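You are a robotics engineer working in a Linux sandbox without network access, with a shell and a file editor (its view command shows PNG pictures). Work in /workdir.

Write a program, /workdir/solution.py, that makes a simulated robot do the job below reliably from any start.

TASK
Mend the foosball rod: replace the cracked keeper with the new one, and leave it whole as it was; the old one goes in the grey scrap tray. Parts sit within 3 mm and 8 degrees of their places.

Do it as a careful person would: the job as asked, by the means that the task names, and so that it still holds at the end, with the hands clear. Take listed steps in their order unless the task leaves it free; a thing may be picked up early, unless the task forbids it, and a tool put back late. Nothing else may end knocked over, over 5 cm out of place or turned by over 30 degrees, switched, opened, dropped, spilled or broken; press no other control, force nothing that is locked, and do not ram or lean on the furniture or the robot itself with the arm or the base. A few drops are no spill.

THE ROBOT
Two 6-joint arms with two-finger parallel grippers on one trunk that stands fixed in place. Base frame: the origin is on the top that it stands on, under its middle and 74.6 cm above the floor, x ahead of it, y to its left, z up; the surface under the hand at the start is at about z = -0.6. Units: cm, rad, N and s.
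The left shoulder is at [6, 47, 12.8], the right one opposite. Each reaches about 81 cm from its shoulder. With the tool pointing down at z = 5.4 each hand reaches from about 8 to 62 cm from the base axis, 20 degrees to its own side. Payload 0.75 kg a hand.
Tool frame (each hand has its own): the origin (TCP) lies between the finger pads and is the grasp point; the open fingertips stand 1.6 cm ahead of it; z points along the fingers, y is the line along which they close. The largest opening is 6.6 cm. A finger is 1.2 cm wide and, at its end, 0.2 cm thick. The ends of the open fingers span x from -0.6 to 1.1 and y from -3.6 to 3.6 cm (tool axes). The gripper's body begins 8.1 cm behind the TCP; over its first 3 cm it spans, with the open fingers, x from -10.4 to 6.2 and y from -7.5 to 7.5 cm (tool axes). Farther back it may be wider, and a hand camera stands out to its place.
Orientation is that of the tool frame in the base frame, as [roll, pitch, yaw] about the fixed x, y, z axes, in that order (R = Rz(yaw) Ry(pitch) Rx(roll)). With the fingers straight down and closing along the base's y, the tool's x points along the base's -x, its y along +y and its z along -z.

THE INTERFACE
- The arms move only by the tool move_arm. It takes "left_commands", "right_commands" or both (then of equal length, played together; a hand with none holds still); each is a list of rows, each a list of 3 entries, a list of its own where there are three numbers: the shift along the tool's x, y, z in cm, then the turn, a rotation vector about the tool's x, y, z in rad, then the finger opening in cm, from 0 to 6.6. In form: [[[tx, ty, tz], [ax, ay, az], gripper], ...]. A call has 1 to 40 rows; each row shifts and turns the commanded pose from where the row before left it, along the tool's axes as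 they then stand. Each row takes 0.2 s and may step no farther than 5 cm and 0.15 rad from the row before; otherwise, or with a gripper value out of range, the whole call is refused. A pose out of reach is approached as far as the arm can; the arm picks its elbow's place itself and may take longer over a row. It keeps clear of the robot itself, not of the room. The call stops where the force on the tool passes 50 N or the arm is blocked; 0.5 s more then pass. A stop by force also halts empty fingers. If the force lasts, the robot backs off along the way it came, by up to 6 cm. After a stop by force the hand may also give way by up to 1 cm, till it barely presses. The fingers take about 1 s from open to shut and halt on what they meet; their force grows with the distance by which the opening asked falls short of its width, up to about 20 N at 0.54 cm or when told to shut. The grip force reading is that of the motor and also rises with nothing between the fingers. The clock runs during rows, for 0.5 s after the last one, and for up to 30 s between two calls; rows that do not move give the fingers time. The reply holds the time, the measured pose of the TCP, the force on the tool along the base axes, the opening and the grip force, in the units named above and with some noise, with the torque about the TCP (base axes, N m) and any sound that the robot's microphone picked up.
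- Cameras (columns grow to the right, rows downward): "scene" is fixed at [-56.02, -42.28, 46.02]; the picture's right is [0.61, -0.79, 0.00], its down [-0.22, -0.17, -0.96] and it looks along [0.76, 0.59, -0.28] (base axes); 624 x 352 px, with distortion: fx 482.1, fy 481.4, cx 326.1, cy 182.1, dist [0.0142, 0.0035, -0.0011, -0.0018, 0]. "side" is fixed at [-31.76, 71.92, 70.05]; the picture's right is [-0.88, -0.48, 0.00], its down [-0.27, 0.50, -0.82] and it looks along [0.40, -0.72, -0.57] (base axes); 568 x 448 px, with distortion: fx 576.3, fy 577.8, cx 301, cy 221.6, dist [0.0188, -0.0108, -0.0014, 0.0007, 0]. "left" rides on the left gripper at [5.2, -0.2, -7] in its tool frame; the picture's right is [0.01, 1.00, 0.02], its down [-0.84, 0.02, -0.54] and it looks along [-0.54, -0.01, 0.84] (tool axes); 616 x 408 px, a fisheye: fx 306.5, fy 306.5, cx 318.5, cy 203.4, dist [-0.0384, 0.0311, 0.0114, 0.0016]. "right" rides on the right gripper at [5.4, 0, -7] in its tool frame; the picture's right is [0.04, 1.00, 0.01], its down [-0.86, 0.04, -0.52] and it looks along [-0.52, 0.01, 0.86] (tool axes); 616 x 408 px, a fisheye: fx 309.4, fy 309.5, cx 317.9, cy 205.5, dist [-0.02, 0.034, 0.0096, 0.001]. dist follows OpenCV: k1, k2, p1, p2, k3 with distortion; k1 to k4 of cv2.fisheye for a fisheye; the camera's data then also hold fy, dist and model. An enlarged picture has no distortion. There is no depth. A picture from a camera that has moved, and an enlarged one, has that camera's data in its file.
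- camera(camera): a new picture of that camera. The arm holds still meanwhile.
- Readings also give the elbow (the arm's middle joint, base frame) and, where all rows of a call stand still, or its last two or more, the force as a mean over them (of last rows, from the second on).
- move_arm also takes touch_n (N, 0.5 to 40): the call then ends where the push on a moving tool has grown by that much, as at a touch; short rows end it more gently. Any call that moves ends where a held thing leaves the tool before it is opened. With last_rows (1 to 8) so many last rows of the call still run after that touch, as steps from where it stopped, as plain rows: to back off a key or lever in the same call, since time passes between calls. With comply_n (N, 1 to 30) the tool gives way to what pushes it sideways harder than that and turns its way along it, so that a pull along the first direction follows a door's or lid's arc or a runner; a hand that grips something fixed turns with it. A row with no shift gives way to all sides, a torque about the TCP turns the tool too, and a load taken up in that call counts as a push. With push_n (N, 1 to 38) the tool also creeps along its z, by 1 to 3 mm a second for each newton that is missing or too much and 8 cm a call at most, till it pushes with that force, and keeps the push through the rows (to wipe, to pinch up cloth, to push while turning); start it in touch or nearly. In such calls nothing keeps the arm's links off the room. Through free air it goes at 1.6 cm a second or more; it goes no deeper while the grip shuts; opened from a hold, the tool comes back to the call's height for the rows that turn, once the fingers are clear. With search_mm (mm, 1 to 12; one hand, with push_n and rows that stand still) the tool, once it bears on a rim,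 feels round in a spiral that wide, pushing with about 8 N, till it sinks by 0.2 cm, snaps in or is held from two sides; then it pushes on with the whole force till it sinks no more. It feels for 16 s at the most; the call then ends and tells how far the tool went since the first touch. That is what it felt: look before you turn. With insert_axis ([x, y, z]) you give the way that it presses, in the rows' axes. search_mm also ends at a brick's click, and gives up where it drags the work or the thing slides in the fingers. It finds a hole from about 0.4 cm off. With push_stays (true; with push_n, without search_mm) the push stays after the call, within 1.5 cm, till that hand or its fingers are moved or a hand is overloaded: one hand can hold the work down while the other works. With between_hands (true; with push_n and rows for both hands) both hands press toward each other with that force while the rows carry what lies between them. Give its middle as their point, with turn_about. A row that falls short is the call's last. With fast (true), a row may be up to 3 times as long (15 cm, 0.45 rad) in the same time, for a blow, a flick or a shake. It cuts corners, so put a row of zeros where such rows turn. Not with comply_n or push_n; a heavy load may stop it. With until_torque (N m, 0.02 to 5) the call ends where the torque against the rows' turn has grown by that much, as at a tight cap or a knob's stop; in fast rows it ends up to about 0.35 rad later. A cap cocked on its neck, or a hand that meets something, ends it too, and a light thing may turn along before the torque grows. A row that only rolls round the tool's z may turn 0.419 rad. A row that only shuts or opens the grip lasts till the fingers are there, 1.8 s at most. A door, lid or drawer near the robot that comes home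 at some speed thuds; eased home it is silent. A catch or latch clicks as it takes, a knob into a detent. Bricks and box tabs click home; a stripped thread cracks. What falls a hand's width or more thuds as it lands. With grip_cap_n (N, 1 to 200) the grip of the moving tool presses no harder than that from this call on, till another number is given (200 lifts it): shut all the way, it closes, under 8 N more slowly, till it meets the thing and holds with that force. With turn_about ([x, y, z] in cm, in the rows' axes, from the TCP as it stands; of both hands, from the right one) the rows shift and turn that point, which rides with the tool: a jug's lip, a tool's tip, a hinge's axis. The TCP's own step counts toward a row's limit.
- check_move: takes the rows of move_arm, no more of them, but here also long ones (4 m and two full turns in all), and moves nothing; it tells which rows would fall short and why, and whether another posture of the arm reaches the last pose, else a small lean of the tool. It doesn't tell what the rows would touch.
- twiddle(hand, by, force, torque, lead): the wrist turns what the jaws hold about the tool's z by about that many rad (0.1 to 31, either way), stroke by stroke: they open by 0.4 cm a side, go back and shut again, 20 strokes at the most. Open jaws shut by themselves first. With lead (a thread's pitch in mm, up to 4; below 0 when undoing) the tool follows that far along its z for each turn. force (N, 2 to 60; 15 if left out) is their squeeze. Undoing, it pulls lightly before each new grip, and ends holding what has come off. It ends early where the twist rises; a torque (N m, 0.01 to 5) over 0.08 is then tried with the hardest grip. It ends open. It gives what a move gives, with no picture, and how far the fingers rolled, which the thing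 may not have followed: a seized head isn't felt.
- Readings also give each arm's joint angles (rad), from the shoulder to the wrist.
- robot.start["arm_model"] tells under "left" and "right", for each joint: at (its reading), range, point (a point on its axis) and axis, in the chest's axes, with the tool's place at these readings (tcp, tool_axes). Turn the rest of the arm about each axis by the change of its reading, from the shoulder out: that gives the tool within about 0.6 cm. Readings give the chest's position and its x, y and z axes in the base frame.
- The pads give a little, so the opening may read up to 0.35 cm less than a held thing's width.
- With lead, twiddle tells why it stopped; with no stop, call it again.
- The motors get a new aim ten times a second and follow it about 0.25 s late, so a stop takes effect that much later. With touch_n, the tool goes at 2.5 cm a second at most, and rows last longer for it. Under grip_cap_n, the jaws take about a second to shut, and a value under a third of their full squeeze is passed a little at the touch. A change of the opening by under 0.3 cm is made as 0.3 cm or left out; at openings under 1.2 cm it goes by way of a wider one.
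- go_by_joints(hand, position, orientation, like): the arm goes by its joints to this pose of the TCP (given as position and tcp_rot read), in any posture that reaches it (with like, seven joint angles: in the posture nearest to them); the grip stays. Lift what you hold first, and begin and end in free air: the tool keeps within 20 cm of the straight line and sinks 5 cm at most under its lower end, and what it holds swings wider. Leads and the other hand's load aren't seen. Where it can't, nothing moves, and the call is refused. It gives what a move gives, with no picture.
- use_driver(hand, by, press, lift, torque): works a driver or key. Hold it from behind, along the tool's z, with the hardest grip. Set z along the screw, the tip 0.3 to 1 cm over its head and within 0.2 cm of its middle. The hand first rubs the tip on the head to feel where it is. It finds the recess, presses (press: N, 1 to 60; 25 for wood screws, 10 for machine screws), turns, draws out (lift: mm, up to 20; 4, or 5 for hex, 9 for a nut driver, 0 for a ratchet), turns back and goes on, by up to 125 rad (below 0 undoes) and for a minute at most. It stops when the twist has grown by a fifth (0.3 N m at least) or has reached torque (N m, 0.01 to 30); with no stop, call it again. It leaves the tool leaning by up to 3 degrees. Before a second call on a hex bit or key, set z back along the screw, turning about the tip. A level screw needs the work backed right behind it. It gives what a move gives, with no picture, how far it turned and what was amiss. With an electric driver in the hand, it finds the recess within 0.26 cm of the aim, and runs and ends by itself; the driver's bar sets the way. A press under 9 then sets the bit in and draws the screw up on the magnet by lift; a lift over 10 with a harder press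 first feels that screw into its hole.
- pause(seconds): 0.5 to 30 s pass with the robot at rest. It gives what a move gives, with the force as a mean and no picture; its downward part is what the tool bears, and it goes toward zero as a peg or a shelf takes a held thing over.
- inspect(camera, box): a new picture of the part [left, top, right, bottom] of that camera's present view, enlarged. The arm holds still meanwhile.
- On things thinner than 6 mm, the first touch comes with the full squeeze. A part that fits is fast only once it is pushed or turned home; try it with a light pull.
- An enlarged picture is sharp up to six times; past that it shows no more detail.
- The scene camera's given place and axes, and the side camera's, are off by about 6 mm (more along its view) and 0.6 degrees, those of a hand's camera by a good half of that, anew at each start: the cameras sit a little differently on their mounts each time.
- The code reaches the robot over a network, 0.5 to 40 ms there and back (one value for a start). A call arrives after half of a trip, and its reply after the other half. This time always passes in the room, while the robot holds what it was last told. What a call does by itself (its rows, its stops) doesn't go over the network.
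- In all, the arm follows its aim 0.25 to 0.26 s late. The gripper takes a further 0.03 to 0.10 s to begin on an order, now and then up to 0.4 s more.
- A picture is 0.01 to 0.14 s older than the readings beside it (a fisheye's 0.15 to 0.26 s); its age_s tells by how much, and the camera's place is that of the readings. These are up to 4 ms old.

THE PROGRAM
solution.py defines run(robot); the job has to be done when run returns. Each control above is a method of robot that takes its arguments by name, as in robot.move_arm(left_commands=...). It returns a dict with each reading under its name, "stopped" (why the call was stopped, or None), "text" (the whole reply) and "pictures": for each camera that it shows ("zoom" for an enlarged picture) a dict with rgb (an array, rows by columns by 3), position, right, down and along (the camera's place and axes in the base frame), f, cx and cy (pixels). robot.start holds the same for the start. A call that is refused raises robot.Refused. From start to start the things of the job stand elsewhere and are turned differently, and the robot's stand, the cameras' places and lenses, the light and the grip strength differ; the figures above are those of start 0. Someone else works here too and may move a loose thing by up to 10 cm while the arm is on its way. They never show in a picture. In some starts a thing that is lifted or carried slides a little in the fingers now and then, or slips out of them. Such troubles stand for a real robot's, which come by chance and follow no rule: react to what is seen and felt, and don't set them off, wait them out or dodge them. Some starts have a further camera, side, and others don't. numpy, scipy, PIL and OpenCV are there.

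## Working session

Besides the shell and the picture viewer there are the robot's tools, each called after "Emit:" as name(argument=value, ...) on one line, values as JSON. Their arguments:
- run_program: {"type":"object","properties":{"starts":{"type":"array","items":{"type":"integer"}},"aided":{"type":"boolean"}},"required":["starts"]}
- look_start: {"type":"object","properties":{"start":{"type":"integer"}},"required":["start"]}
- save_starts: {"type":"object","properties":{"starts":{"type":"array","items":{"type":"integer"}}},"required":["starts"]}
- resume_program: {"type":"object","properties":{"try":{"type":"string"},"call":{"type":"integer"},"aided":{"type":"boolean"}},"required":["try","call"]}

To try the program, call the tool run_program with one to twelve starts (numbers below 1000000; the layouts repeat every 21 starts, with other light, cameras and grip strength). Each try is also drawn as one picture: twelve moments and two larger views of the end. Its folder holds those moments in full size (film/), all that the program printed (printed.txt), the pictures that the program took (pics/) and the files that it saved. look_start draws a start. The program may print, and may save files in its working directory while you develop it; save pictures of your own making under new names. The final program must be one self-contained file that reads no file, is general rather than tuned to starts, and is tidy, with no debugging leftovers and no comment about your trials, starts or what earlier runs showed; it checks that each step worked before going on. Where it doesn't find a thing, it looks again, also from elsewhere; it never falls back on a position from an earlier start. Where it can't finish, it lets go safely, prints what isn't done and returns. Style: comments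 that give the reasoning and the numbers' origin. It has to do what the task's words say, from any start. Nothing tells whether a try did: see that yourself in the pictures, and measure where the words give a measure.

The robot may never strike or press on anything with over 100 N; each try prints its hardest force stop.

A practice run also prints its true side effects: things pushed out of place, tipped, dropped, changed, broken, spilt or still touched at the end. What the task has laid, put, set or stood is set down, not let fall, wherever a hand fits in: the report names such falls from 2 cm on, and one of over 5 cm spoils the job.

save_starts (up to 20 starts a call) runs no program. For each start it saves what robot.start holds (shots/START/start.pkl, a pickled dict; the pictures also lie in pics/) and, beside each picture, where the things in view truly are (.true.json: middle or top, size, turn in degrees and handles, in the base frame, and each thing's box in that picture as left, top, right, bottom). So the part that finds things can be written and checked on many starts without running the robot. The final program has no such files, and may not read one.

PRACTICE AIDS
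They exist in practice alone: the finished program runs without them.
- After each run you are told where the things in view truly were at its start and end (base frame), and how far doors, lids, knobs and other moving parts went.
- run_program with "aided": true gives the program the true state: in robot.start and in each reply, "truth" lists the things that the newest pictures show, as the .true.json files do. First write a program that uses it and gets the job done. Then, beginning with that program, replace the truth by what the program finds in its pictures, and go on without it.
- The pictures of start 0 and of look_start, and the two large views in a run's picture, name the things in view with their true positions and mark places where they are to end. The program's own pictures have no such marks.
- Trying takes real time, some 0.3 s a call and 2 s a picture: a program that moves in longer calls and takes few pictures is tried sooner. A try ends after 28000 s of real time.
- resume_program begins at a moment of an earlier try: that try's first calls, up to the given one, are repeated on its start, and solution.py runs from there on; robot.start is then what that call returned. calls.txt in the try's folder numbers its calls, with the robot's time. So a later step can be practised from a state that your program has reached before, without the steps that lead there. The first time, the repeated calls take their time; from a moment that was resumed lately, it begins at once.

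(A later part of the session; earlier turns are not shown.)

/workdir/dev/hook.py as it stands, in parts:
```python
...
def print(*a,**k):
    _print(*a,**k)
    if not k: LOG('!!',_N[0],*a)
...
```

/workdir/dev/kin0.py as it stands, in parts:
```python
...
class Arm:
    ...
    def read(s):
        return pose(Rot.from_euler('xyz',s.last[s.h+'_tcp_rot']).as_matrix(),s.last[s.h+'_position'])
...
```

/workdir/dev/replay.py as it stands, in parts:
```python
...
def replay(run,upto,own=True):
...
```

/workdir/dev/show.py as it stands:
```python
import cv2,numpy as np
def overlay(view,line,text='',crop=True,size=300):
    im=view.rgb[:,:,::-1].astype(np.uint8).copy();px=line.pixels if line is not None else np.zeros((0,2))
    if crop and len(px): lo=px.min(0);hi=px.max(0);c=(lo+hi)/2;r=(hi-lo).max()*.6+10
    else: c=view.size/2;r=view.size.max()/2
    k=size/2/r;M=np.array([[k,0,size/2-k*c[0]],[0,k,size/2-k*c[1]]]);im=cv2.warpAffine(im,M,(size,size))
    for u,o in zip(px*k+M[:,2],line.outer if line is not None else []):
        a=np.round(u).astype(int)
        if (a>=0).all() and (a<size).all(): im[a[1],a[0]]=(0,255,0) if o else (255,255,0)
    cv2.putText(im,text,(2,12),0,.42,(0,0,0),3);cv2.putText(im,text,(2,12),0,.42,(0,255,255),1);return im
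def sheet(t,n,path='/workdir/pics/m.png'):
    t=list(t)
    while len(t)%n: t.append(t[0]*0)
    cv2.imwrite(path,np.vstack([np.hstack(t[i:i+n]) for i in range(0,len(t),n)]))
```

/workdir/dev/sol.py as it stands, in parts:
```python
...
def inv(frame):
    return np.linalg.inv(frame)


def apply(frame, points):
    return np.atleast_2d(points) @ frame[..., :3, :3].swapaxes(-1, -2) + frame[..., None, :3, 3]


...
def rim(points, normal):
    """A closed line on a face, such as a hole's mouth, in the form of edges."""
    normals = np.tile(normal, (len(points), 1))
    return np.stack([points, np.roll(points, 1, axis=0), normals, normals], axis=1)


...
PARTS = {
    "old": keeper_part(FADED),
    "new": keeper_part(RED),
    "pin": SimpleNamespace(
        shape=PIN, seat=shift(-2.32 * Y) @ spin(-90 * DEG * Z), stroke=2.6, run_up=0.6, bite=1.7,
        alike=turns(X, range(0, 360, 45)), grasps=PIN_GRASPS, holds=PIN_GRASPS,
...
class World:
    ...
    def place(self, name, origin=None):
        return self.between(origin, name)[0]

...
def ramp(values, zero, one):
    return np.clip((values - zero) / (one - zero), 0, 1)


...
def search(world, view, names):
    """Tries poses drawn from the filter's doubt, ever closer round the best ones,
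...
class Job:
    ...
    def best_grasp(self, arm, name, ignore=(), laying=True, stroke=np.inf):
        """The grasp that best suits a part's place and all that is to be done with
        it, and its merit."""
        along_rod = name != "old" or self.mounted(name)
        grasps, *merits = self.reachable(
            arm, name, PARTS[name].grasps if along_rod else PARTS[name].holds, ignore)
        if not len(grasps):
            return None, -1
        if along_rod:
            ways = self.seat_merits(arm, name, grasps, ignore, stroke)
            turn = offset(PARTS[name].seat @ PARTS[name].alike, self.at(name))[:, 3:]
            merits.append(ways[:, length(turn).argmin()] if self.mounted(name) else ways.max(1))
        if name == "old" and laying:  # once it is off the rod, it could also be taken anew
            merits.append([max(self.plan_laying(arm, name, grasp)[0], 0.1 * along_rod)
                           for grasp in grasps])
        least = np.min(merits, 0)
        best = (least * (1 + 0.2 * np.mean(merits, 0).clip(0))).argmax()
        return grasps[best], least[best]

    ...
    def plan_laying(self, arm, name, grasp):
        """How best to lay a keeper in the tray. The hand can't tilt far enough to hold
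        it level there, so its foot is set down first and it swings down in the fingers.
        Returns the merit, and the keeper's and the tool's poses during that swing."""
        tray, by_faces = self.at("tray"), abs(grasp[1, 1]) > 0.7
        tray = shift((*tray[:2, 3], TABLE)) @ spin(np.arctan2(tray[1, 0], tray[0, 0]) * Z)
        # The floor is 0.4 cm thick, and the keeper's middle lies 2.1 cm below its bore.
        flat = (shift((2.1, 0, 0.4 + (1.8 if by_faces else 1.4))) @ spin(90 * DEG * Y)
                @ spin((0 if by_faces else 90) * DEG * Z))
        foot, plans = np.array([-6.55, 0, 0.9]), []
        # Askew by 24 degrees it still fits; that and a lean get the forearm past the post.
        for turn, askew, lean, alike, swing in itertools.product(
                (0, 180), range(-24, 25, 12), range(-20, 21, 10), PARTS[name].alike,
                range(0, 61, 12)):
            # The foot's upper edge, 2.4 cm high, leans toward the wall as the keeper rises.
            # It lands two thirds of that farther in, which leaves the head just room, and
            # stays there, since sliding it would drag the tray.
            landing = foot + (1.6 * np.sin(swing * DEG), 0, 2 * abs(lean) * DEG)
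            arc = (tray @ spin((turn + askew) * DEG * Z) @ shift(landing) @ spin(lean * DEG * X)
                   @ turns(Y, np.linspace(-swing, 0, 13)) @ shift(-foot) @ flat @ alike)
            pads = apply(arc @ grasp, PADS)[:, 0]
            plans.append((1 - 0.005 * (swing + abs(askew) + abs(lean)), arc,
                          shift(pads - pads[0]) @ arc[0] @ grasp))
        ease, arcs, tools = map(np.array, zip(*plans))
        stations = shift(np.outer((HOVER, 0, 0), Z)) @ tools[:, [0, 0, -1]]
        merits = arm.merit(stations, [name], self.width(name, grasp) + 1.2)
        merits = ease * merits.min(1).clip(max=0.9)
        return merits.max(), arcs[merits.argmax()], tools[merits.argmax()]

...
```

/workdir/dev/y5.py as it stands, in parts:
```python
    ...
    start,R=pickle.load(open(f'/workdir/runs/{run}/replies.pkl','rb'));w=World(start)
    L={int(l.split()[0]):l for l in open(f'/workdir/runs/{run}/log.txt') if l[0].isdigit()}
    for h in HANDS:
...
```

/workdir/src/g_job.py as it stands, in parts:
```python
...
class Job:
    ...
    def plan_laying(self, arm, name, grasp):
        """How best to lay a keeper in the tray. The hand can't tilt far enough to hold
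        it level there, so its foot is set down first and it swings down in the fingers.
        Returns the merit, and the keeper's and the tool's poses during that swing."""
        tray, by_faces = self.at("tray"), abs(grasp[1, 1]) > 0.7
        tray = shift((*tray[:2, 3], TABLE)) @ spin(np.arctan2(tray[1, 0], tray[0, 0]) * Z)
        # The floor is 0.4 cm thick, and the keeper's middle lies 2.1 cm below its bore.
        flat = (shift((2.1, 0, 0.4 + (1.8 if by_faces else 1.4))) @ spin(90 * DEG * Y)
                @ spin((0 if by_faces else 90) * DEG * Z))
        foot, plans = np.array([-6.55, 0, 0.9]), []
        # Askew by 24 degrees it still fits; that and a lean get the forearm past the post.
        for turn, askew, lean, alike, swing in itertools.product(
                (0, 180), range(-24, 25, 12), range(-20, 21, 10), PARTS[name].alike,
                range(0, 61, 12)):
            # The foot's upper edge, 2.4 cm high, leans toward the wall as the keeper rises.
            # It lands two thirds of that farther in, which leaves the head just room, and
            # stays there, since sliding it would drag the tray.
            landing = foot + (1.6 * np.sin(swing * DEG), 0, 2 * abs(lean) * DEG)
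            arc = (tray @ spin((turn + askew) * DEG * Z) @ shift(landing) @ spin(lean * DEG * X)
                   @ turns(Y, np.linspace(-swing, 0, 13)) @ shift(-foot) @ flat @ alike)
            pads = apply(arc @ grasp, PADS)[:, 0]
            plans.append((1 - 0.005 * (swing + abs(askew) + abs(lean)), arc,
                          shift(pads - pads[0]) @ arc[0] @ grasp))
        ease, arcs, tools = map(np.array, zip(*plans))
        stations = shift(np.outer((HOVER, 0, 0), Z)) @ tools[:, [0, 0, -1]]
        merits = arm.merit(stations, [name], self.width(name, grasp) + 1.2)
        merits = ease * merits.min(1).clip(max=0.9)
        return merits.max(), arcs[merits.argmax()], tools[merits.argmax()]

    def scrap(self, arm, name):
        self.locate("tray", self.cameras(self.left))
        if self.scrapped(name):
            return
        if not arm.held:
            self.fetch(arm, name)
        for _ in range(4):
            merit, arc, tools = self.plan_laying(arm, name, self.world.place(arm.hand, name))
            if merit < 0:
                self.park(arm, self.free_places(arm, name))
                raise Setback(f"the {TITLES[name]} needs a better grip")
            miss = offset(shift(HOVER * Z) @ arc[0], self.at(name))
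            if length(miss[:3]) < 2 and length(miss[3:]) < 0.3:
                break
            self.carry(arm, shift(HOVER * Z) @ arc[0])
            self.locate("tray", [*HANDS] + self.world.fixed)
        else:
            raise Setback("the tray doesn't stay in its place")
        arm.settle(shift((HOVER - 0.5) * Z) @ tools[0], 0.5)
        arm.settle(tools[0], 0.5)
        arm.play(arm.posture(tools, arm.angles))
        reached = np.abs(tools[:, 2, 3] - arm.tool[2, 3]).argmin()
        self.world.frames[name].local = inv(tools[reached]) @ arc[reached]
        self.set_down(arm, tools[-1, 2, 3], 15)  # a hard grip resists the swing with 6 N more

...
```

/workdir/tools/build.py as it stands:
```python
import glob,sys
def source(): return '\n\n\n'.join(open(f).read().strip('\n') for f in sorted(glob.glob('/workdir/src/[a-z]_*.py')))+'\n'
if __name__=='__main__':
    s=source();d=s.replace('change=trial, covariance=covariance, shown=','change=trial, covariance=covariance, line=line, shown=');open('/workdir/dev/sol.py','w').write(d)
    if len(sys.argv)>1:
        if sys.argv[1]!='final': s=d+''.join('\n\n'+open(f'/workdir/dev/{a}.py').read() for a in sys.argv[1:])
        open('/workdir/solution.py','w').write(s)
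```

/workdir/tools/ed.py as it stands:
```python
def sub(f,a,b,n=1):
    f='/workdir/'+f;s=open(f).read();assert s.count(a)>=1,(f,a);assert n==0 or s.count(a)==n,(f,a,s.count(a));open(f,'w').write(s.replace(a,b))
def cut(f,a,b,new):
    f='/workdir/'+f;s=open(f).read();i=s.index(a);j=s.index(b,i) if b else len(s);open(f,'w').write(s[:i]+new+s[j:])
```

View /workdir/pics/m.png

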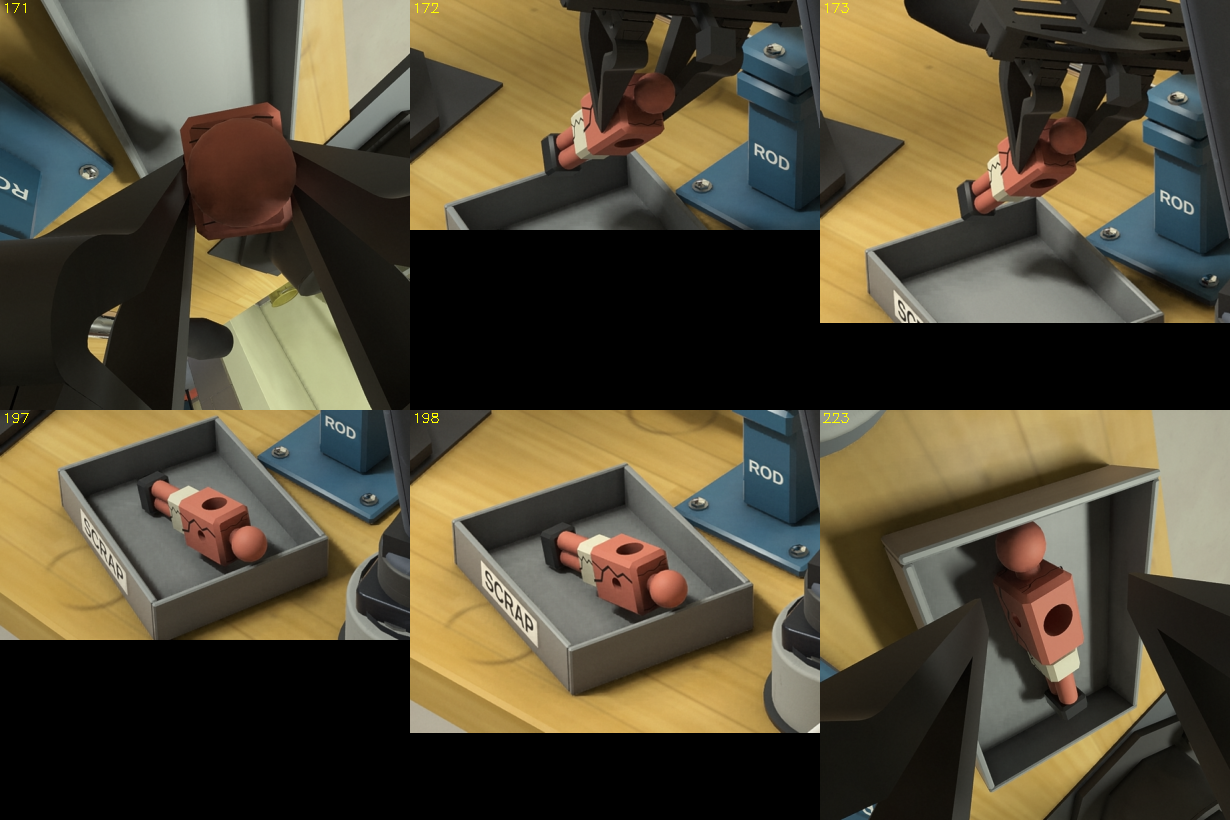

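```bash
cd /workdir && export OMP_NUM_THREADS=1 && cat > dev/z10.py <<'E'
import sys,re,inspect,textwrap,numpy as np
from replay import replay
import sol
src=textwrap.dedent(inspect.getsource(sol.Job.plan_laying)).replace("    merits = ease * merits.min(1).clip(max=0.9)\n","    return ease,merits.min(1).clip(max=.9),arcs,tray\n")
import itertools
C=np.array(list(itertools.product((0,180),range(-24,25,12),range(-20,21,10),(0,1),range(0,61,12))))
for run in sys.argv[1:]:
    n=int(re.search(r'^(\d+) t\d+ \w \S*scrap>settle',open(f'/workdir/runs/{run}/log.txt').read(),re.M)[1])
    g=replay(run,n-1);job=g['job'];exec(src,g);arm=[a for a in job.arms if a.held=='old'][0]
    ease,m,arcs,tray=g['plan_laying'](job,arm,'old',job.world.place(arm.hand,'old'))
    inner=job.world.frames['tray'].shape.corners.max(0)[:2]-.3
    spare=(inner-np.abs(sol.apply(sol.inv(tray)@arcs[:,[0,-1]],sol.PARTS['old'].shape.corners)[...,:2]).max((1,2))).min(1)
    f=lambda i:f'askew {C[i,1]} lean {C[i,2]} swing {C[i,4]} hand {m[i]:.2f} spare {spare[i]:.2f}'
    print(run[9:],inner.round(1),f((ease*m).argmax()),'->',f((ease*m*sol.ramp(spare,-1,1)).argmax()),flush=True)
E
cd dev; (python3 z10.py 036_start{320,330,319} 035_start{325,327,328} > /tmp/a0 2>&1 & python3 z10.py 035_start{324,326,329,331,332,334} > /tmp/a1 2>&1 & wait); cat /tmp/a0 /tmp/a1 | cut -c1-170
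```

```text
320 [7.8 6.1] askew 0 lean -20 swing 48 hand 0.61 spare 0.01 -> askew 24 lean -10 swing 36 hand 0.38 spare 0.90
330 [8.5 5.6] askew 0 lean -10 swing 24 hand 0.90 spare 1.24 -> askew 0 lean -10 swing 24 hand 0.90 spare 1.24
319 [8.5 6.1] askew 0 lean 0 swing 36 hand 0.90 spare 0.95 -> askew 0 lean 0 swing 36 hand 0.90 spare 0.95
325 [7.8 5.4] askew -24 lean -20 swing 60 hand 0.21 spare -0.03 -> askew -24 lean -20 swing 60 hand 0.21 spare -0.03
327 [8.8 5.9] askew -12 lean -20 swing 60 hand 0.59 spare 0.62 -> askew -12 lean -20 swing 60 hand 0.59 spare 0.62
328 [8.1 5.9] askew 24 lean 0 swing 36 hand 0.34 spare 1.15 -> askew 24 lean 0 swing 36 hand 0.34 spare 1.15
324 [8.5 5.4] askew -12 lean -10 swing 36 hand 0.90 spare 1.04 -> askew -12 lean -10 swing 36 hand 0.90 spare 1.04
326 [8.5 5.4] askew 0 lean 0 swing 48 hand 0.90 spare 0.70 -> askew 0 lean 0 swing 48 hand 0.90 spare 0.70
329 [8.8 5.4] askew -12 lean -20 swing 48 hand 0.90 spare 0.80 -> askew -12 lean -20 swing 48 hand 0.90 spare 0.80
331 [7.8 5.6] askew 12 lean 0 swing 48 hand 0.55 spare 0.16 -> askew 12 lean 0 swing 48 hand 0.55 spare 0.16
332 [8.8 5.4] askew -12 lean -20 swing 36 hand 0.67 spare 1.34 -> askew -12 lean -20 swing 36 hand 0.67 spare 1.34
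334 [7.8 5.4] askew 24 lean 0 swing 60 hand 0.61 spare 0.40 -> askew 24 lean 0 swing 60 hand 0.61 spare 0.40
```

```bash
cd /workdir && export OMP_NUM_THREADS=1 && python3 - <<'E'
import sys;sys.path.insert(0,'tools')
from ed import sub,cut
sub('src/g_job.py','''        ease, arcs, tools = map(np.array, zip(*plans))
''','''        ease, arcs, tools = map(np.array, zip(*plans))
        # With less than 1 cm to spare inside the walls, the head may land on the rim.
        inner = self.world.frames["tray"].shape.corners.max(0) - 0.3
        spans = np.abs(apply(inv(tray) @ arcs[:, [0, -1]], PARTS[name].shape.corners)).max((1, 2))
        ease *= np.interp((inner - spans)[:, :2].min(1), (-0.8, 1), (0.1, 1))
''')
sub('src/g_job.py','15)  # a hard grip resists the swing with 6 N more','15)  # 6 N more, as the pads resist the swing')
E
python3 tools/build.py final; awk 'length>100{print FILENAME":"FNR": "length}' src/*.py; cd dev; (python3 mock.py "range(2000,2016)" > /tmp/m0 2>&1 & python3 mock.py "range(2016,2032)" > /tmp/m1 2>&1 & wait); cat /tmp/m0 /tmp/m1 | awk '{c[$2]++} END{for(k in c) print k,c[k]}'; cat /tmp/m0 /tmp/m1 | grep -v "s $" | cut -c1-170
```

```text
ok 32
2001 ok post [  2.8 -20.9] new [17.9  1.4] 21s shift new
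2002 ok post [ -0.1 -20.3] new [19.3 -2.7] 23s shift new
2003 ok post [  1.2 -13.5] new [2.9 4.6] 17s shift new
2012 ok post [ -1.1 -12.6] new [-2.3  3.8] 21s shift new
2016 ok post [ -0.  -21.1] new [ 5.3 -3.8] 22s shift new
2017 ok post [  1.5 -10.4] new [16.4  5.3] 46s cracked keeper needs a better grip
2019 ok post [  0.3 -18.7] new [-1.1 -7. ] 20s shift new
2021 ok post [ -1.4 -17.7] new [3.8 4.8] 22s shift new
2025 ok post [ -0.9 -20.9] new [13.6 -4.1] 22s shift new
2026 ok post [ -0.2 -21.9] new [ 3.2 -5.4] 23s shift new
2027 ok post [-0.2 -9.3] new [11.3  4.7] 23s slide short pin 18; slide short pin 8; shift new
2029 ok post [ -1.4 -13.6] new [16.8  2.5] 21s shift new
2031 ok post [  1.5 -13.5] new [ 5.1 -4.9] 18s shift new
```

Emit:
run_program(starts=[336,337,338,339,340,341,342,343,344,345,346])

```text
start 336: the program ran to its end; ended at 452 s after 389 calls; force stops 0; side effects: none; picture: runs/037_start336/film.png
truly, at the start (base frame, cm): new keeper middle [22.3, -9.3, 6.0], turned -18.0 degrees; yellow lock pin middle [13.7, -2.6, 9.4], turned -103.0 degrees; black end bumper middle [11.8, -15.0, 9.4], turned 77.0 degrees; cracked keeper middle [14.6, -2.8, 7.3], turned -103.0 degrees; grey scrap tray top [3.7, 17.8, -0.2], turned -105.0 degrees; leaflet middle [44.0, -6.5, 12.7], turned -98.0 degrees; grey scrap tray middle [3.7, 17.8, 1.1], turned -105.0 degrees; figure holder middle [-0.2, -15.1, 1.1], turned -61.0 degrees
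truly, at the end (base frame, cm): new keeper middle [14.6, -2.8, 7.3], turned 78.0 degrees; yellow lock pin middle [13.7, -2.6, 9.4], turned -103.0 degrees; black end bumper middle [11.8, -15.0, 9.4], turned 167.0 degrees; cracked keeper middle [4.8, 16.9, 1.6], turned 100.0 degrees; grey scrap tray top [4.5, 18.2, -0.2], turned -104.0 degrees; figure holder middle [-0.2, -15.1, 1.1], turned -61.0 degrees; grey scrap tray middle [4.5, 18.2, 1.1], turned -104.0 degrees; leaflet middle [44.0, -6.5, 12.7], turned -98.0 degrees
The rod is mended.

start 337: the program ran to its end; ended at 459 s after 374 calls; force stops 0; side effects: none; picture: runs/037_start337/film.png
truly, at the start (base frame, cm): 
truly, at the end (base frame, cm): 
The rod is mended.

start 338: the program ran to its end; ended at 473 s after 381 calls; force stops 0; side effects: none; picture: runs/037_start338/film.png
truly, at the start (base frame, cm): new keeper middle [13.2, -19.6, 5.8], turned 48.0 degrees; yellow lock pin middle [18.5, 0.1, 9.3], turned -92.0 degrees; black end bumper middle [19.0, -12.5, 9.3], turned 88.0 degrees; cracked keeper middle [19.4, 0.1, 7.2], turned -92.0 degrees; grey scrap tray top [5.2, 18.3, -0.3], turned -89.0 degrees; leaflet middle [40.5, 7.0, 12.6], turned -111.0 degrees; figure holder middle [7.4, -11.6, 1.0], turned -96.0 degrees; grey scrap tray middle [5.2, 18.3, 0.9], turned -89.0 degrees
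truly, at the end (base frame, cm): new keeper middle [19.4, 0.1, 7.2], turned 88.0 degrees; yellow lock pin middle [18.5, 0.1, 9.3], turned -92.0 degrees; black end bumper middle [19.0, -12.5, 9.3], turned 178.0 degrees; cracked keeper middle [5.5, 18.0, 1.5], turned 90.0 degrees; grey scrap tray top [5.2, 18.3, -0.3], turned -89.0 degrees; figure holder middle [7.4, -11.6, 1.0], turned -96.0 degrees; grey scrap tray middle [5.2, 18.3, 0.9], turned -89.0 degrees; leaflet middle [40.5, 7.0, 12.6], turned -111.0 degrees
The rod is mended.

start 339: the program ran to its end; ended at 570 s after 449 calls; force stops 0; side effects: none; picture: runs/037_start339/film.png
truly, at the start (base frame, cm): new keeper middle [17.3, -14.1, 6.5], turned 101.0 degrees; yellow lock pin middle [13.6, 0.1, 9.9], turned -100.0 degrees; black end bumper middle [12.4, -12.4, 9.9], turned 80.0 degrees; cracked keeper middle [14.6, 0.0, 7.8], turned -100.0 degrees; grey scrap tray top [0.8, 19.6, 0.4], turned -96.0 degrees; leaflet middle [37.3, -10.0, 13.2], turned -93.0 degrees; grey scrap tray middle [0.8, 19.6, 1.8], turned -96.0 degrees; figure holder middle [-1.7, -10.6, 1.6], turned -108.0 degrees
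truly, at the end (base frame, cm): new keeper middle [14.5, 0.0, 7.8], turned 80.0 degrees; yellow lock pin middle [13.7, 0.1, 9.9], turned -100.0 degrees; black end bumper middle [12.4, -12.4, 9.9], turned 170.0 degrees; cracked keeper middle [0.5, 18.8, 2.2], turned -92.0 degrees; grey scrap tray top [0.8, 19.6, 0.4], turned -96.0 degrees; leaflet middle [37.3, -10.0, 13.2], turned -93.0 degrees; figure holder middle [-1.7, -10.6, 1.6], turned -108.0 degrees; grey scrap tray middle [0.8, 19.6, 1.8], turned -96.0 degrees
The rod is mended.

start 340: the program ran to its end; ended at 538 s after 430 calls; force stops 0; side effects: none; picture: runs/037_start340/film.png
truly, at the start (base frame, cm): new keeper middle [23.7, -7.5, 5.9], turned -54.0 degrees; yellow lock pin middle [19.6, -1.0, 9.4], turned -94.0 degrees; black end bumper middle [19.7, -13.6, 9.4], turned 86.0 degrees; cracked keeper middle [20.6, -1.1, 7.3], turned -94.0 degrees; grey scrap tray top [9.0, 17.2, -0.2], turned -95.0 degrees; leaflet middle [41.2, 8.8, 12.6], turned -95.0 degrees; figure holder middle [13.2, -11.0, 1.1], turned -53.0 degrees; grey scrap tray middle [9.0, 17.2, 1.2], turned -95.0 degrees
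truly, at the end (base frame, cm): new keeper middle [20.6, -1.1, 7.3], turned 86.0 degrees; yellow lock pin middle [19.7, -1.0, 9.4], turned -94.0 degrees; black end bumper middle [19.7, -13.6, 9.4], turned -4.0 degrees; cracked keeper middle [9.1, 16.6, 1.6], turned 86.0 degrees; grey scrap tray top [9.0, 17.2, -0.2], turned -95.0 degrees; figure holder middle [13.2, -11.0, 1.1], turned -53.0 degrees; grey scrap tray middle [9.0, 17.2, 1.2], turned -95.0 degrees; leaflet middle [41.2, 8.8, 12.6], turned -95.0 degrees
Setback: the bumper doesn't show where it was.
The rod is mended.

start 341: the program ran to its end; ended at 510 s after 422 calls; force stops 0; side effects: none; picture: runs/037_start341/film.png
truly, at the start (base frame, cm): new keeper middle [19.1, -16.0, 6.3], turned 85.0 degrees; yellow lock pin middle [11.1, -1.9, 9.8], turned -102.0 degrees; black end bumper middle [9.4, -14.4, 9.8], turned 78.0 degrees; cracked keeper middle [12.0, -2.1, 7.6], turned -102.0 degrees; grey scrap tray top [1.9, 18.6, 0.1], turned -121.0 degrees; leaflet middle [39.4, -4.8, 13.0], turned -115.0 degrees; grey scrap tray middle [1.9, 18.6, 1.5], turned -121.0 degrees
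truly, at the end (base frame, cm): 
Setback: the cracked keeper needs a better grip.
The rod is mended.

start 342: the program ran to its end; ended at 466 s after 376 calls; force stops 0; side effects: none; picture: runs/037_start342/film.png
truly, at the start (base frame, cm): new keeper middle [26.3, -10.4, 6.3], turned -112.0 degrees; yellow lock pin middle [17.0, -1.4, 9.8], turned -92.0 degrees; black end bumper middle [17.5, -14.0, 9.8], turned 88.0 degrees; cracked keeper middle [18.0, -1.4, 7.7], turned -92.0 degrees; grey scrap tray top [2.9, 17.1, 0.1], turned -103.0 degrees; leaflet middle [45.3, 5.5, 13.0], turned -88.0 degrees; grey scrap tray middle [2.9, 17.1, 1.4], turned -103.0 degrees; figure holder middle [1.8, -15.4, 1.5], turned -148.0 degrees
truly, at the end (base frame, cm): new keeper middle [18.0, -1.4, 7.7], turned -92.0 degrees; yellow lock pin middle [17.0, -1.4, 9.8], turned -92.0 degrees; black end bumper middle [17.5, -14.0, 9.8], turned -2.0 degrees; cracked keeper middle [3.1, 16.8, 1.9], turned 89.0 degrees; grey scrap tray top [2.9, 17.1, 0.1], turned -103.0 degrees; figure holder middle [1.8, -15.4, 1.5], turned -148.0 degrees; grey scrap tray middle [2.9, 17.1, 1.4], turned -103.0 degrees; leaflet middle [45.3, 5.5, 13.0], turned -88.0 degrees
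The rod is mended.

start 343: the program ran to its end; ended at 466 s after 384 calls; force stops 0; side effects: none; picture: runs/037_start343/film.png
truly, at the start (base frame, cm): new keeper middle [5.3, -19.8, 5.7], turned -25.0 degrees; yellow lock pin middle [14.8, 0.3, 9.1], turned -94.0 degrees; black end bumper middle [14.9, -12.3, 9.1], turned 86.0 degrees; cracked keeper middle [15.8, 0.2, 7.0], turned -94.0 degrees; grey scrap tray top [2.0, 19.5, -0.5], turned -90.0 degrees; leaflet middle [39.7, -2.9, 12.4], turned -82.0 degrees; grey scrap tray middle [2.0, 19.5, 0.8], turned -90.0 degrees; figure holder middle [2.0, -9.8, 0.8], turned -94.0 degrees
truly, at the end (base frame, cm): new keeper middle [15.7, 0.2, 7.0], turned -94.0 degrees; yellow lock pin middle [14.8, 0.3, 9.1], turned -94.0 degrees; black end bumper middle [14.9, -12.3, 9.1], turned -4.0 degrees; cracked keeper middle [1.9, 19.1, 1.3], turned 87.0 degrees; grey scrap tray top [2.0, 19.4, -0.5], turned -90.0 degrees; figure holder middle [2.0, -9.8, 0.8], turned -94.0 degrees; grey scrap tray middle [2.0, 19.4, 0.8], turned -90.0 degrees; leaflet middle [39.7, -2.9, 12.4], turned -82.0 degrees
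The rod is mended.

start 344: the program ran to its end; ended at 479 s after 379 calls; force stops 0; side effects: none; picture: runs/037_start344/film.png
truly, at the start (base frame, cm): new keeper middle [-0.3, -19.8, 6.2], turned 76.0 degrees; yellow lock pin middle [10.0, -0.9, 9.6], turned -104.0 degrees; black end bumper middle [7.8, -13.3, 9.6], turned 76.0 degrees; cracked keeper middle [10.9, -1.1, 7.5], turned -104.0 degrees; grey scrap tray top [-0.4, 20.3, 0.0], turned -94.0 degrees; leaflet middle [32.0, -9.0, 12.9], turned -88.0 degrees; grey scrap tray middle [-0.4, 20.3, 1.5], turned -94.0 degrees
truly, at the end (base frame, cm): new keeper middle [10.9, -1.1, 7.5], turned 76.0 degrees; yellow lock pin middle [9.9, -0.9, 9.6], turned -104.0 degrees; black end bumper middle [7.8, -13.3, 9.6], turned -14.0 degrees; cracked keeper middle [-0.6, 19.4, 1.8], turned 92.0 degrees; grey scrap tray top [-0.3, 19.7, 0.0], turned -94.0 degrees; leaflet middle [32.0, -9.0, 12.9], turned -88.0 degrees; grey scrap tray middle [-0.3, 19.7, 1.5], turned -94.0 degrees; figure holder middle [-8.8, -12.1, 1.3], turned -126.0 degrees
The rod is mended.

start 345: the program ran to its end; ended at 457 s after 377 calls; force stops 0; side effects: none; picture: runs/037_start345/film.png
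truly, at the start (base frame, cm): new keeper middle [9.5, -0.4, 5.6], turned -7.0 degrees; yellow lock pin middle [17.5, -1.9, 9.1], turned -98.0 degrees; black end bumper middle [16.7, -14.4, 9.1], turned 82.0 degrees; cracked keeper middle [18.4, -2.0, 6.9], turned -98.0 degrees; grey scrap tray top [3.4, 17.1, -0.5], turned -99.0 degrees; leaflet middle [41.7, -9.2, 12.3], turned -80.0 degrees; figure holder middle [5.8, -14.4, 0.8], turned -70.0 degrees; grey scrap tray middle [3.4, 17.1, 0.9], turned -99.0 degrees
truly, at the end (base frame, cm): new keeper middle [18.4, -2.0, 6.9], turned 82.0 degrees; yellow lock pin middle [17.5, -1.9, 9.1], turned -98.0 degrees; black end bumper middle [16.7, -14.4, 9.1], turned 172.0 degrees; cracked keeper middle [2.9, 16.2, 1.3], turned 70.0 degrees; grey scrap tray top [3.5, 17.1, -0.5], turned -99.0 degrees; figure holder middle [5.8, -14.4, 0.8], turned -70.0 degrees; grey scrap tray middle [3.5, 17.1, 0.9], turned -99.0 degrees; leaflet middle [41.7, -9.2, 12.3], turned -80.0 degrees
The rod is mended.

start 346: the program ran to its end; ended at 587 s after 474 calls; force stops 0; side effects: none; picture: runs/037_start346/film.png
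truly, at the start (base frame, cm): new keeper middle [11.7, -24.4, 5.6], turned -17.0 degrees; yellow lock pin middle [12.0, -5.3, 9.1], turned -97.0 degrees; black end bumper middle [11.3, -17.9, 9.1], turned 83.0 degrees; cracked keeper middle [12.9, -5.5, 7.0], turned -97.0 degrees; grey scrap tray top [2.0, 14.8, -0.5], turned -101.0 degrees; leaflet middle [30.9, -2.9, 12.3], turned -104.0 degrees
truly, at the end (base frame, cm): new keeper middle [12.9, -5.4, 7.0], turned -97.0 degrees; yellow lock pin middle [12.0, -5.3, 9.1], turned -97.0 degrees; black end bumper middle [11.3, -17.9, 9.1], turned -7.0 degrees; cracked keeper middle [3.3, 16.3, 1.3], turned 56.0 degrees; grey scrap tray top [2.0, 14.8, -0.5], turned -101.0 degrees; leaflet middle [30.9, -2.9, 12.3], turned -104.0 degrees; figure holder middle [-6.5, -14.6, 0.8], turned -50.0 degrees; grey scrap tray middle [2.0, 14.8, 0.8], turned -101.0 degrees
Setback: the cracked keeper needs a better grip.
The rod is mended.
```

Emit:
run_program(starts=[347,348,349,350,351,352,353,354,355,356])

```text
start 347: the program ran to its end; ended at 1142 s after 928 calls; force stops 0; side effects: none; picture: runs/038_start347/film.png
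truly, at the start (base frame, cm): 
truly, at the end (base frame, cm): 
Setback: the lock pin doesn't go in.
Setback: the lock pin doesn't go in.
Setback: the lock pin doesn't go in.
Setback: the lock pin needs a better grip.
Setback: the lock pin had to be moved first.
Setback: the new keeper can't be taken where it is.
Setback: the new keeper can't be taken where it is.
Setback: the new keeper can't be taken where it is.
Setback: the new keeper can't be taken where it is.
Setback: the new keeper can't be taken where it is.
Setback: the new keeper can't be taken where it is.
Setback: the new keeper can't be taken where it is.
Not done: the new keeper isn't home on the rod.

start 348: the program ran to its end; ended at 479 s after 411 calls; force stops 0; side effects: none; picture: runs/038_start348/film.png
truly, at the start (base frame, cm): new keeper middle [11.9, -20.7, 5.7], turned -77.0 degrees; yellow lock pin middle [8.4, -2.2, 9.2], turned -104.0 degrees; black end bumper middle [6.2, -14.6, 9.2], turned 76.0 degrees; cracked keeper middle [9.4, -2.4, 7.1], turned -104.0 degrees; grey scrap tray top [0.2, 17.8, -0.4], turned -97.0 degrees; leaflet middle [36.4, -11.6, 12.5], turned -111.0 degrees; figure holder middle [-0.3, -12.1, 0.9], turned 64.0 degrees; grey scrap tray middle [0.2, 17.8, 1.1], turned -97.0 degrees
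truly, at the end (base frame, cm): new keeper middle [9.3, -2.5, 7.1], turned -105.0 degrees; yellow lock pin middle [8.5, -2.2, 9.2], turned -105.0 degrees; black end bumper middle [6.2, -14.6, 9.2], turned -14.0 degrees; cracked keeper middle [-0.2, 16.3, 1.4], turned -101.0 degrees; grey scrap tray top [0.1, 18.1, -0.4], turned -97.0 degrees; leaflet middle [36.4, -11.6, 12.5], turned -111.0 degrees; figure holder middle [-0.3, -12.1, 0.9], turned 64.0 degrees; grey scrap tray middle [0.1, 18.1, 1.1], turned -97.0 degrees
The rod is mended.

start 349: the program ran to its end; ended at 463 s after 377 calls; force stops 0; side effects: none; picture: runs/038_start349/film.png
truly, at the start (base frame, cm): new keeper middle [22.0, -4.3, 6.0], turned -19.0 degrees; yellow lock pin middle [11.8, -1.3, 9.4], turned -99.0 degrees; black end bumper middle [10.9, -13.9, 9.4], turned 81.0 degrees; cracked keeper middle [12.8, -1.5, 7.3], turned -99.0 degrees; grey scrap tray top [0.1, 18.4, -0.1], turned -95.0 degrees; leaflet middle [40.6, -11.0, 12.7], turned -103.0 degrees; grey scrap tray middle [0.1, 18.4, 1.3], turned -95.0 degrees
truly, at the end (base frame, cm): new keeper middle [12.8, -1.4, 7.3], turned -99.0 degrees; yellow lock pin middle [11.9, -1.3, 9.5], turned -100.0 degrees; black end bumper middle [10.9, -13.9, 9.4], turned -9.0 degrees; cracked keeper middle [0.5, 18.0, 1.7], turned 109.0 degrees; grey scrap tray top [0.1, 18.4, -0.1], turned -95.0 degrees; leaflet middle [40.6, -11.0, 12.7], turned -103.0 degrees; figure holder middle [-4.8, -11.8, 1.1], turned -101.0 degrees; grey scrap tray middle [0.1, 18.4, 1.3], turned -95.0 degrees
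The rod is mended.

start 350: the program ran to its end; ended at 479 s after 383 calls; force stops 0; side effects: none; picture: runs/038_start350/film.png
truly, at the start (base frame, cm): new keeper middle [22.5, -13.7, 6.3], turned -59.0 degrees; yellow lock pin middle [16.5, -1.5, 9.8], turned -94.0 degrees; black end bumper middle [16.7, -14.1, 9.8], turned 86.0 degrees; cracked keeper middle [17.5, -1.6, 7.7], turned -94.0 degrees; grey scrap tray top [2.4, 18.6, 0.2], turned -105.0 degrees; leaflet middle [43.6, 4.6, 13.1], turned -85.0 degrees; figure holder middle [7.3, -11.4, 1.5], turned -104.0 degrees; grey scrap tray middle [2.4, 18.6, 1.6], turned -105.0 degrees
truly, at the end (base frame, cm): new keeper middle [17.5, -1.5, 7.7], turned -94.0 degrees; yellow lock pin middle [16.5, -1.5, 9.8], turned -93.0 degrees; black end bumper middle [16.7, -14.1, 9.8], turned 176.0 degrees; cracked keeper middle [1.7, 17.4, 2.0], turned 70.0 degrees; grey scrap tray top [2.4, 18.4, 0.2], turned -105.0 degrees; figure holder middle [7.3, -11.4, 1.5], turned -104.0 degrees; grey scrap tray middle [2.4, 18.4, 1.6], turned -105.0 degrees; leaflet middle [43.6, 4.6, 13.1], turned -85.0 degrees
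The rod is mended.

start 351: the program ran to its end; ended at 492 s after 391 calls; force stops 0; side effects: none; picture: runs/038_start351/film.png
truly, at the start (base frame, cm): new keeper middle [26.6, -12.2, 5.8], turned 6.0 degrees; yellow lock pin middle [18.0, -1.4, 9.3], turned -94.0 degrees; black end bumper middle [18.2, -14.0, 9.3], turned 86.0 degrees; cracked keeper middle [19.0, -1.5, 7.2], turned -94.0 degrees; grey scrap tray top [4.9, 17.3, -0.4], turned -93.0 degrees; leaflet middle [50.1, 7.6, 12.5], turned -88.0 degrees; figure holder middle [6.1, -18.2, 1.0], turned -109.0 degrees; grey scrap tray middle [4.9, 17.3, 0.9], turned -93.0 degrees
truly, at the end (base frame, cm): new keeper middle [19.0, -1.5, 7.2], turned 86.0 degrees; yellow lock pin middle [18.0, -1.4, 9.3], turned -95.0 degrees; black end bumper middle [18.2, -14.0, 9.3], turned 176.0 degrees; cracked keeper middle [4.8, 17.3, 1.4], turned 77.0 degrees; grey scrap tray top [5.0, 17.6, -0.4], turned -93.0 degrees; figure holder middle [6.1, -18.2, 1.0], turned -109.0 degrees; grey scrap tray middle [5.0, 17.6, 0.9], turned -93.0 degrees; leaflet middle [50.1, 7.6, 12.5], turned -88.0 degrees
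Setback: the bumper doesn't show where it was.
The rod is mended.

start 352: the program ran to its end; ended at 459 s after 377 calls; force stops 0; side effects: none; picture: runs/038_start352/film.png
truly, at the start (base frame, cm): new keeper middle [5.1, -22.0, 6.4], turned 22.0 degrees; yellow lock pin middle [12.3, -3.2, 9.8], turned -97.0 degrees; black end bumper middle [11.7, -15.8, 9.8], turned 83.0 degrees; cracked keeper middle [13.3, -3.3, 7.7], turned -97.0 degrees; grey scrap tray top [1.1, 16.7, 0.3], turned -95.0 degrees; leaflet middle [39.0, -8.3, 13.1], turned -98.0 degrees; grey scrap tray middle [1.1, 16.7, 1.7], turned -95.0 degrees
truly, at the end (base frame, cm): new keeper middle [13.3, -3.3, 7.7], turned 83.0 degrees; yellow lock pin middle [12.3, -3.2, 9.9], turned -99.0 degrees; black end bumper middle [11.7, -15.8, 9.8], turned 173.0 degrees; cracked keeper middle [2.0, 16.1, 2.1], turned 101.0 degrees; grey scrap tray top [1.5, 16.7, 0.3], turned -95.0 degrees; figure holder middle [-1.9, -15.1, 1.5], turned -139.0 degrees; leaflet middle [39.0, -8.3, 13.1], turned -98.0 degrees; grey scrap tray middle [1.5, 16.7, 1.7], turned -95.0 degrees
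The rod is mended.

start 353: the program ran to its end; ended at 471 s after 375 calls; force stops 0; side effects: none; picture: runs/038_start353/film.png
truly, at the start (base frame, cm): new keeper middle [20.3, 0.2, 5.7], turned 94.0 degrees; yellow lock pin middle [9.8, -0.6, 9.1], turned -100.0 degrees; black end bumper middle [8.6, -13.1, 9.1], turned 80.0 degrees; cracked keeper middle [10.8, -0.8, 7.0], turned -100.0 degrees; grey scrap tray top [-0.4, 20.0, -0.5], turned -105.0 degrees; leaflet middle [38.3, 1.4, 12.4], turned -97.0 degrees; grey scrap tray middle [-0.4, 20.0, 0.9], turned -105.0 degrees; figure holder middle [-4.5, -13.1, 0.8], turned -49.0 degrees
truly, at the end (base frame, cm): new keeper middle [10.7, -0.7, 7.0], turned 80.0 degrees; yellow lock pin middle [9.9, -0.6, 9.2], turned -100.0 degrees; black end bumper middle [8.6, -13.1, 9.1], turned 170.0 degrees; cracked keeper middle [-1.0, 18.7, 1.3], turned 73.0 degrees; grey scrap tray top [-0.4, 20.0, -0.5], turned -105.0 degrees; figure holder middle [-4.5, -13.1, 0.8], turned -49.0 degrees; grey scrap tray middle [-0.4, 20.0, 0.9], turned -105.0 degrees; leaflet middle [38.3, 1.4, 12.4], turned -97.0 degrees
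The rod is mended.

start 354: the program ran to its end; ended at 495 s after 382 calls; force stops 0; side effects: none; picture: runs/038_start354/film.png
truly, at the start (base frame, cm): new keeper middle [26.8, -0.7, 6.1], turned 169.0 degrees; yellow lock pin middle [18.8, -0.4, 9.5], turned -89.0 degrees; black end bumper middle [20.0, -13.0, 9.5], turned 91.0 degrees; cracked keeper middle [19.7, -0.4, 7.4], turned -89.0 degrees; grey scrap tray top [3.7, 17.4, -0.1], turned -99.0 degrees; leaflet middle [45.6, 7.5, 12.8], turned -97.0 degrees; figure holder middle [5.1, -17.9, 1.2], turned -66.0 degrees; grey scrap tray middle [3.7, 17.4, 1.2], turned -99.0 degrees
truly, at the end (base frame, cm): new keeper middle [19.7, -0.4, 7.4], turned 91.0 degrees; yellow lock pin middle [18.8, -0.4, 9.5], turned -90.0 degrees; black end bumper middle [20.0, -13.0, 9.5], turned 1.0 degrees; cracked keeper middle [3.8, 17.4, 1.7], turned 82.0 degrees; grey scrap tray top [3.7, 18.3, -0.1], turned -98.0 degrees; figure holder middle [5.1, -17.9, 1.2], turned -66.0 degrees; grey scrap tray middle [3.7, 18.3, 1.2], turned -98.0 degrees; leaflet middle [45.6, 7.5, 12.8], turned -97.0 degrees
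The rod is mended.

start 355: the program ran to its end; ended at 468 s after 378 calls; force stops 0; side effects: none; picture: runs/038_start355/film.png
truly, at the start (base frame, cm): new keeper middle [8.8, -20.1, 5.7], turned -81.0 degrees; yellow lock pin middle [15.6, -5.8, 9.2], turned -100.0 degrees; black end bumper middle [14.3, -18.3, 9.2], turned 80.0 degrees; cracked keeper middle [16.5, -5.9, 7.1], turned -100.0 degrees; grey scrap tray top [4.0, 14.8, -0.5], turned -98.0 degrees
truly, at the end (base frame, cm): new keeper middle [16.4, -5.9, 7.1], turned -100.0 degrees; yellow lock pin middle [15.6, -5.8, 9.2], turned -100.0 degrees; black end bumper middle [14.3, -18.3, 9.2], turned -10.0 degrees; cracked keeper middle [4.2, 13.6, 1.3], turned -75.0 degrees; grey scrap tray top [4.0, 14.8, -0.5], turned -98.0 degrees; figure holder middle [-3.6, -17.5, 0.9], turned -127.0 degrees; grey scrap tray middle [4.0, 14.8, 0.8], turned -98.0 degrees; leaflet middle [43.0, 1.8, 12.4], turned -80.0 degrees
The rod is mended.

start 356: the program ran to its end; ended at 453 s after 374 calls; force stops 0; side effects: none; picture: runs/038_start356/film.png
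truly, at the start (base frame, cm): 
truly, at the end (base frame, cm): 
Setback: a place is out of reach.
The rod is mended.
```

```bash
cd /workdir && ls && wc -l solution.py src/*.py && export OMP_NUM_THREADS=1 && python3 tools/before_after.py 037_start337 037_start341 038_start356; ls runs/038_start347 runs/038_start347/film; cat runs/038_start347/printed.txt
```

```text
dev
old
pics
runs
shots
solution.py
src
start0
tools
  1873 solution.py
   190 src/a_geom.py
   137 src/b_things.py
   179 src/c_world.py
   239 src/d_vision.py
   297 src/e_arm.py
   153 src/f_eyes.py
   666 src/g_job.py
  3734 total
037_start337 px per 3 mm at 90 cm 5.6
037_start341 px per 3 mm at 90 cm 5.5
038_start356 px per 3 mm at 90 cm 7.4
runs/038_start347:
calls.txt
film
film.png
pics
printed.txt
solution.py

runs/038_start347/film:
00_0s.png
01_40s.png
02_79s.png
03_139s.png
04_199s.png
05_280s.png
06_391s.png
07_539s.png
08_699s.png
09_867s.png
10_1016s.png
11_1142s.png
Setback: the lock pin doesn't go in.
Setback: the lock pin doesn't go in.
Setback: the lock pin doesn't go in.
Setback: the lock pin needs a better grip.
Setback: the lock pin had to be moved first.
Setback: the new keeper can't be taken where it is.
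Setback: the new keeper can't be taken where it is.
Setback: the new keeper can't be taken where it is.
Setback: the new keeper can't be taken where it is.
Setback: the new keeper can't be taken where it is.
Setback: the new keeper can't be taken where it is.
Setback: the new keeper can't be taken where it is.
Not done: the new keeper isn't home on the rod.
```

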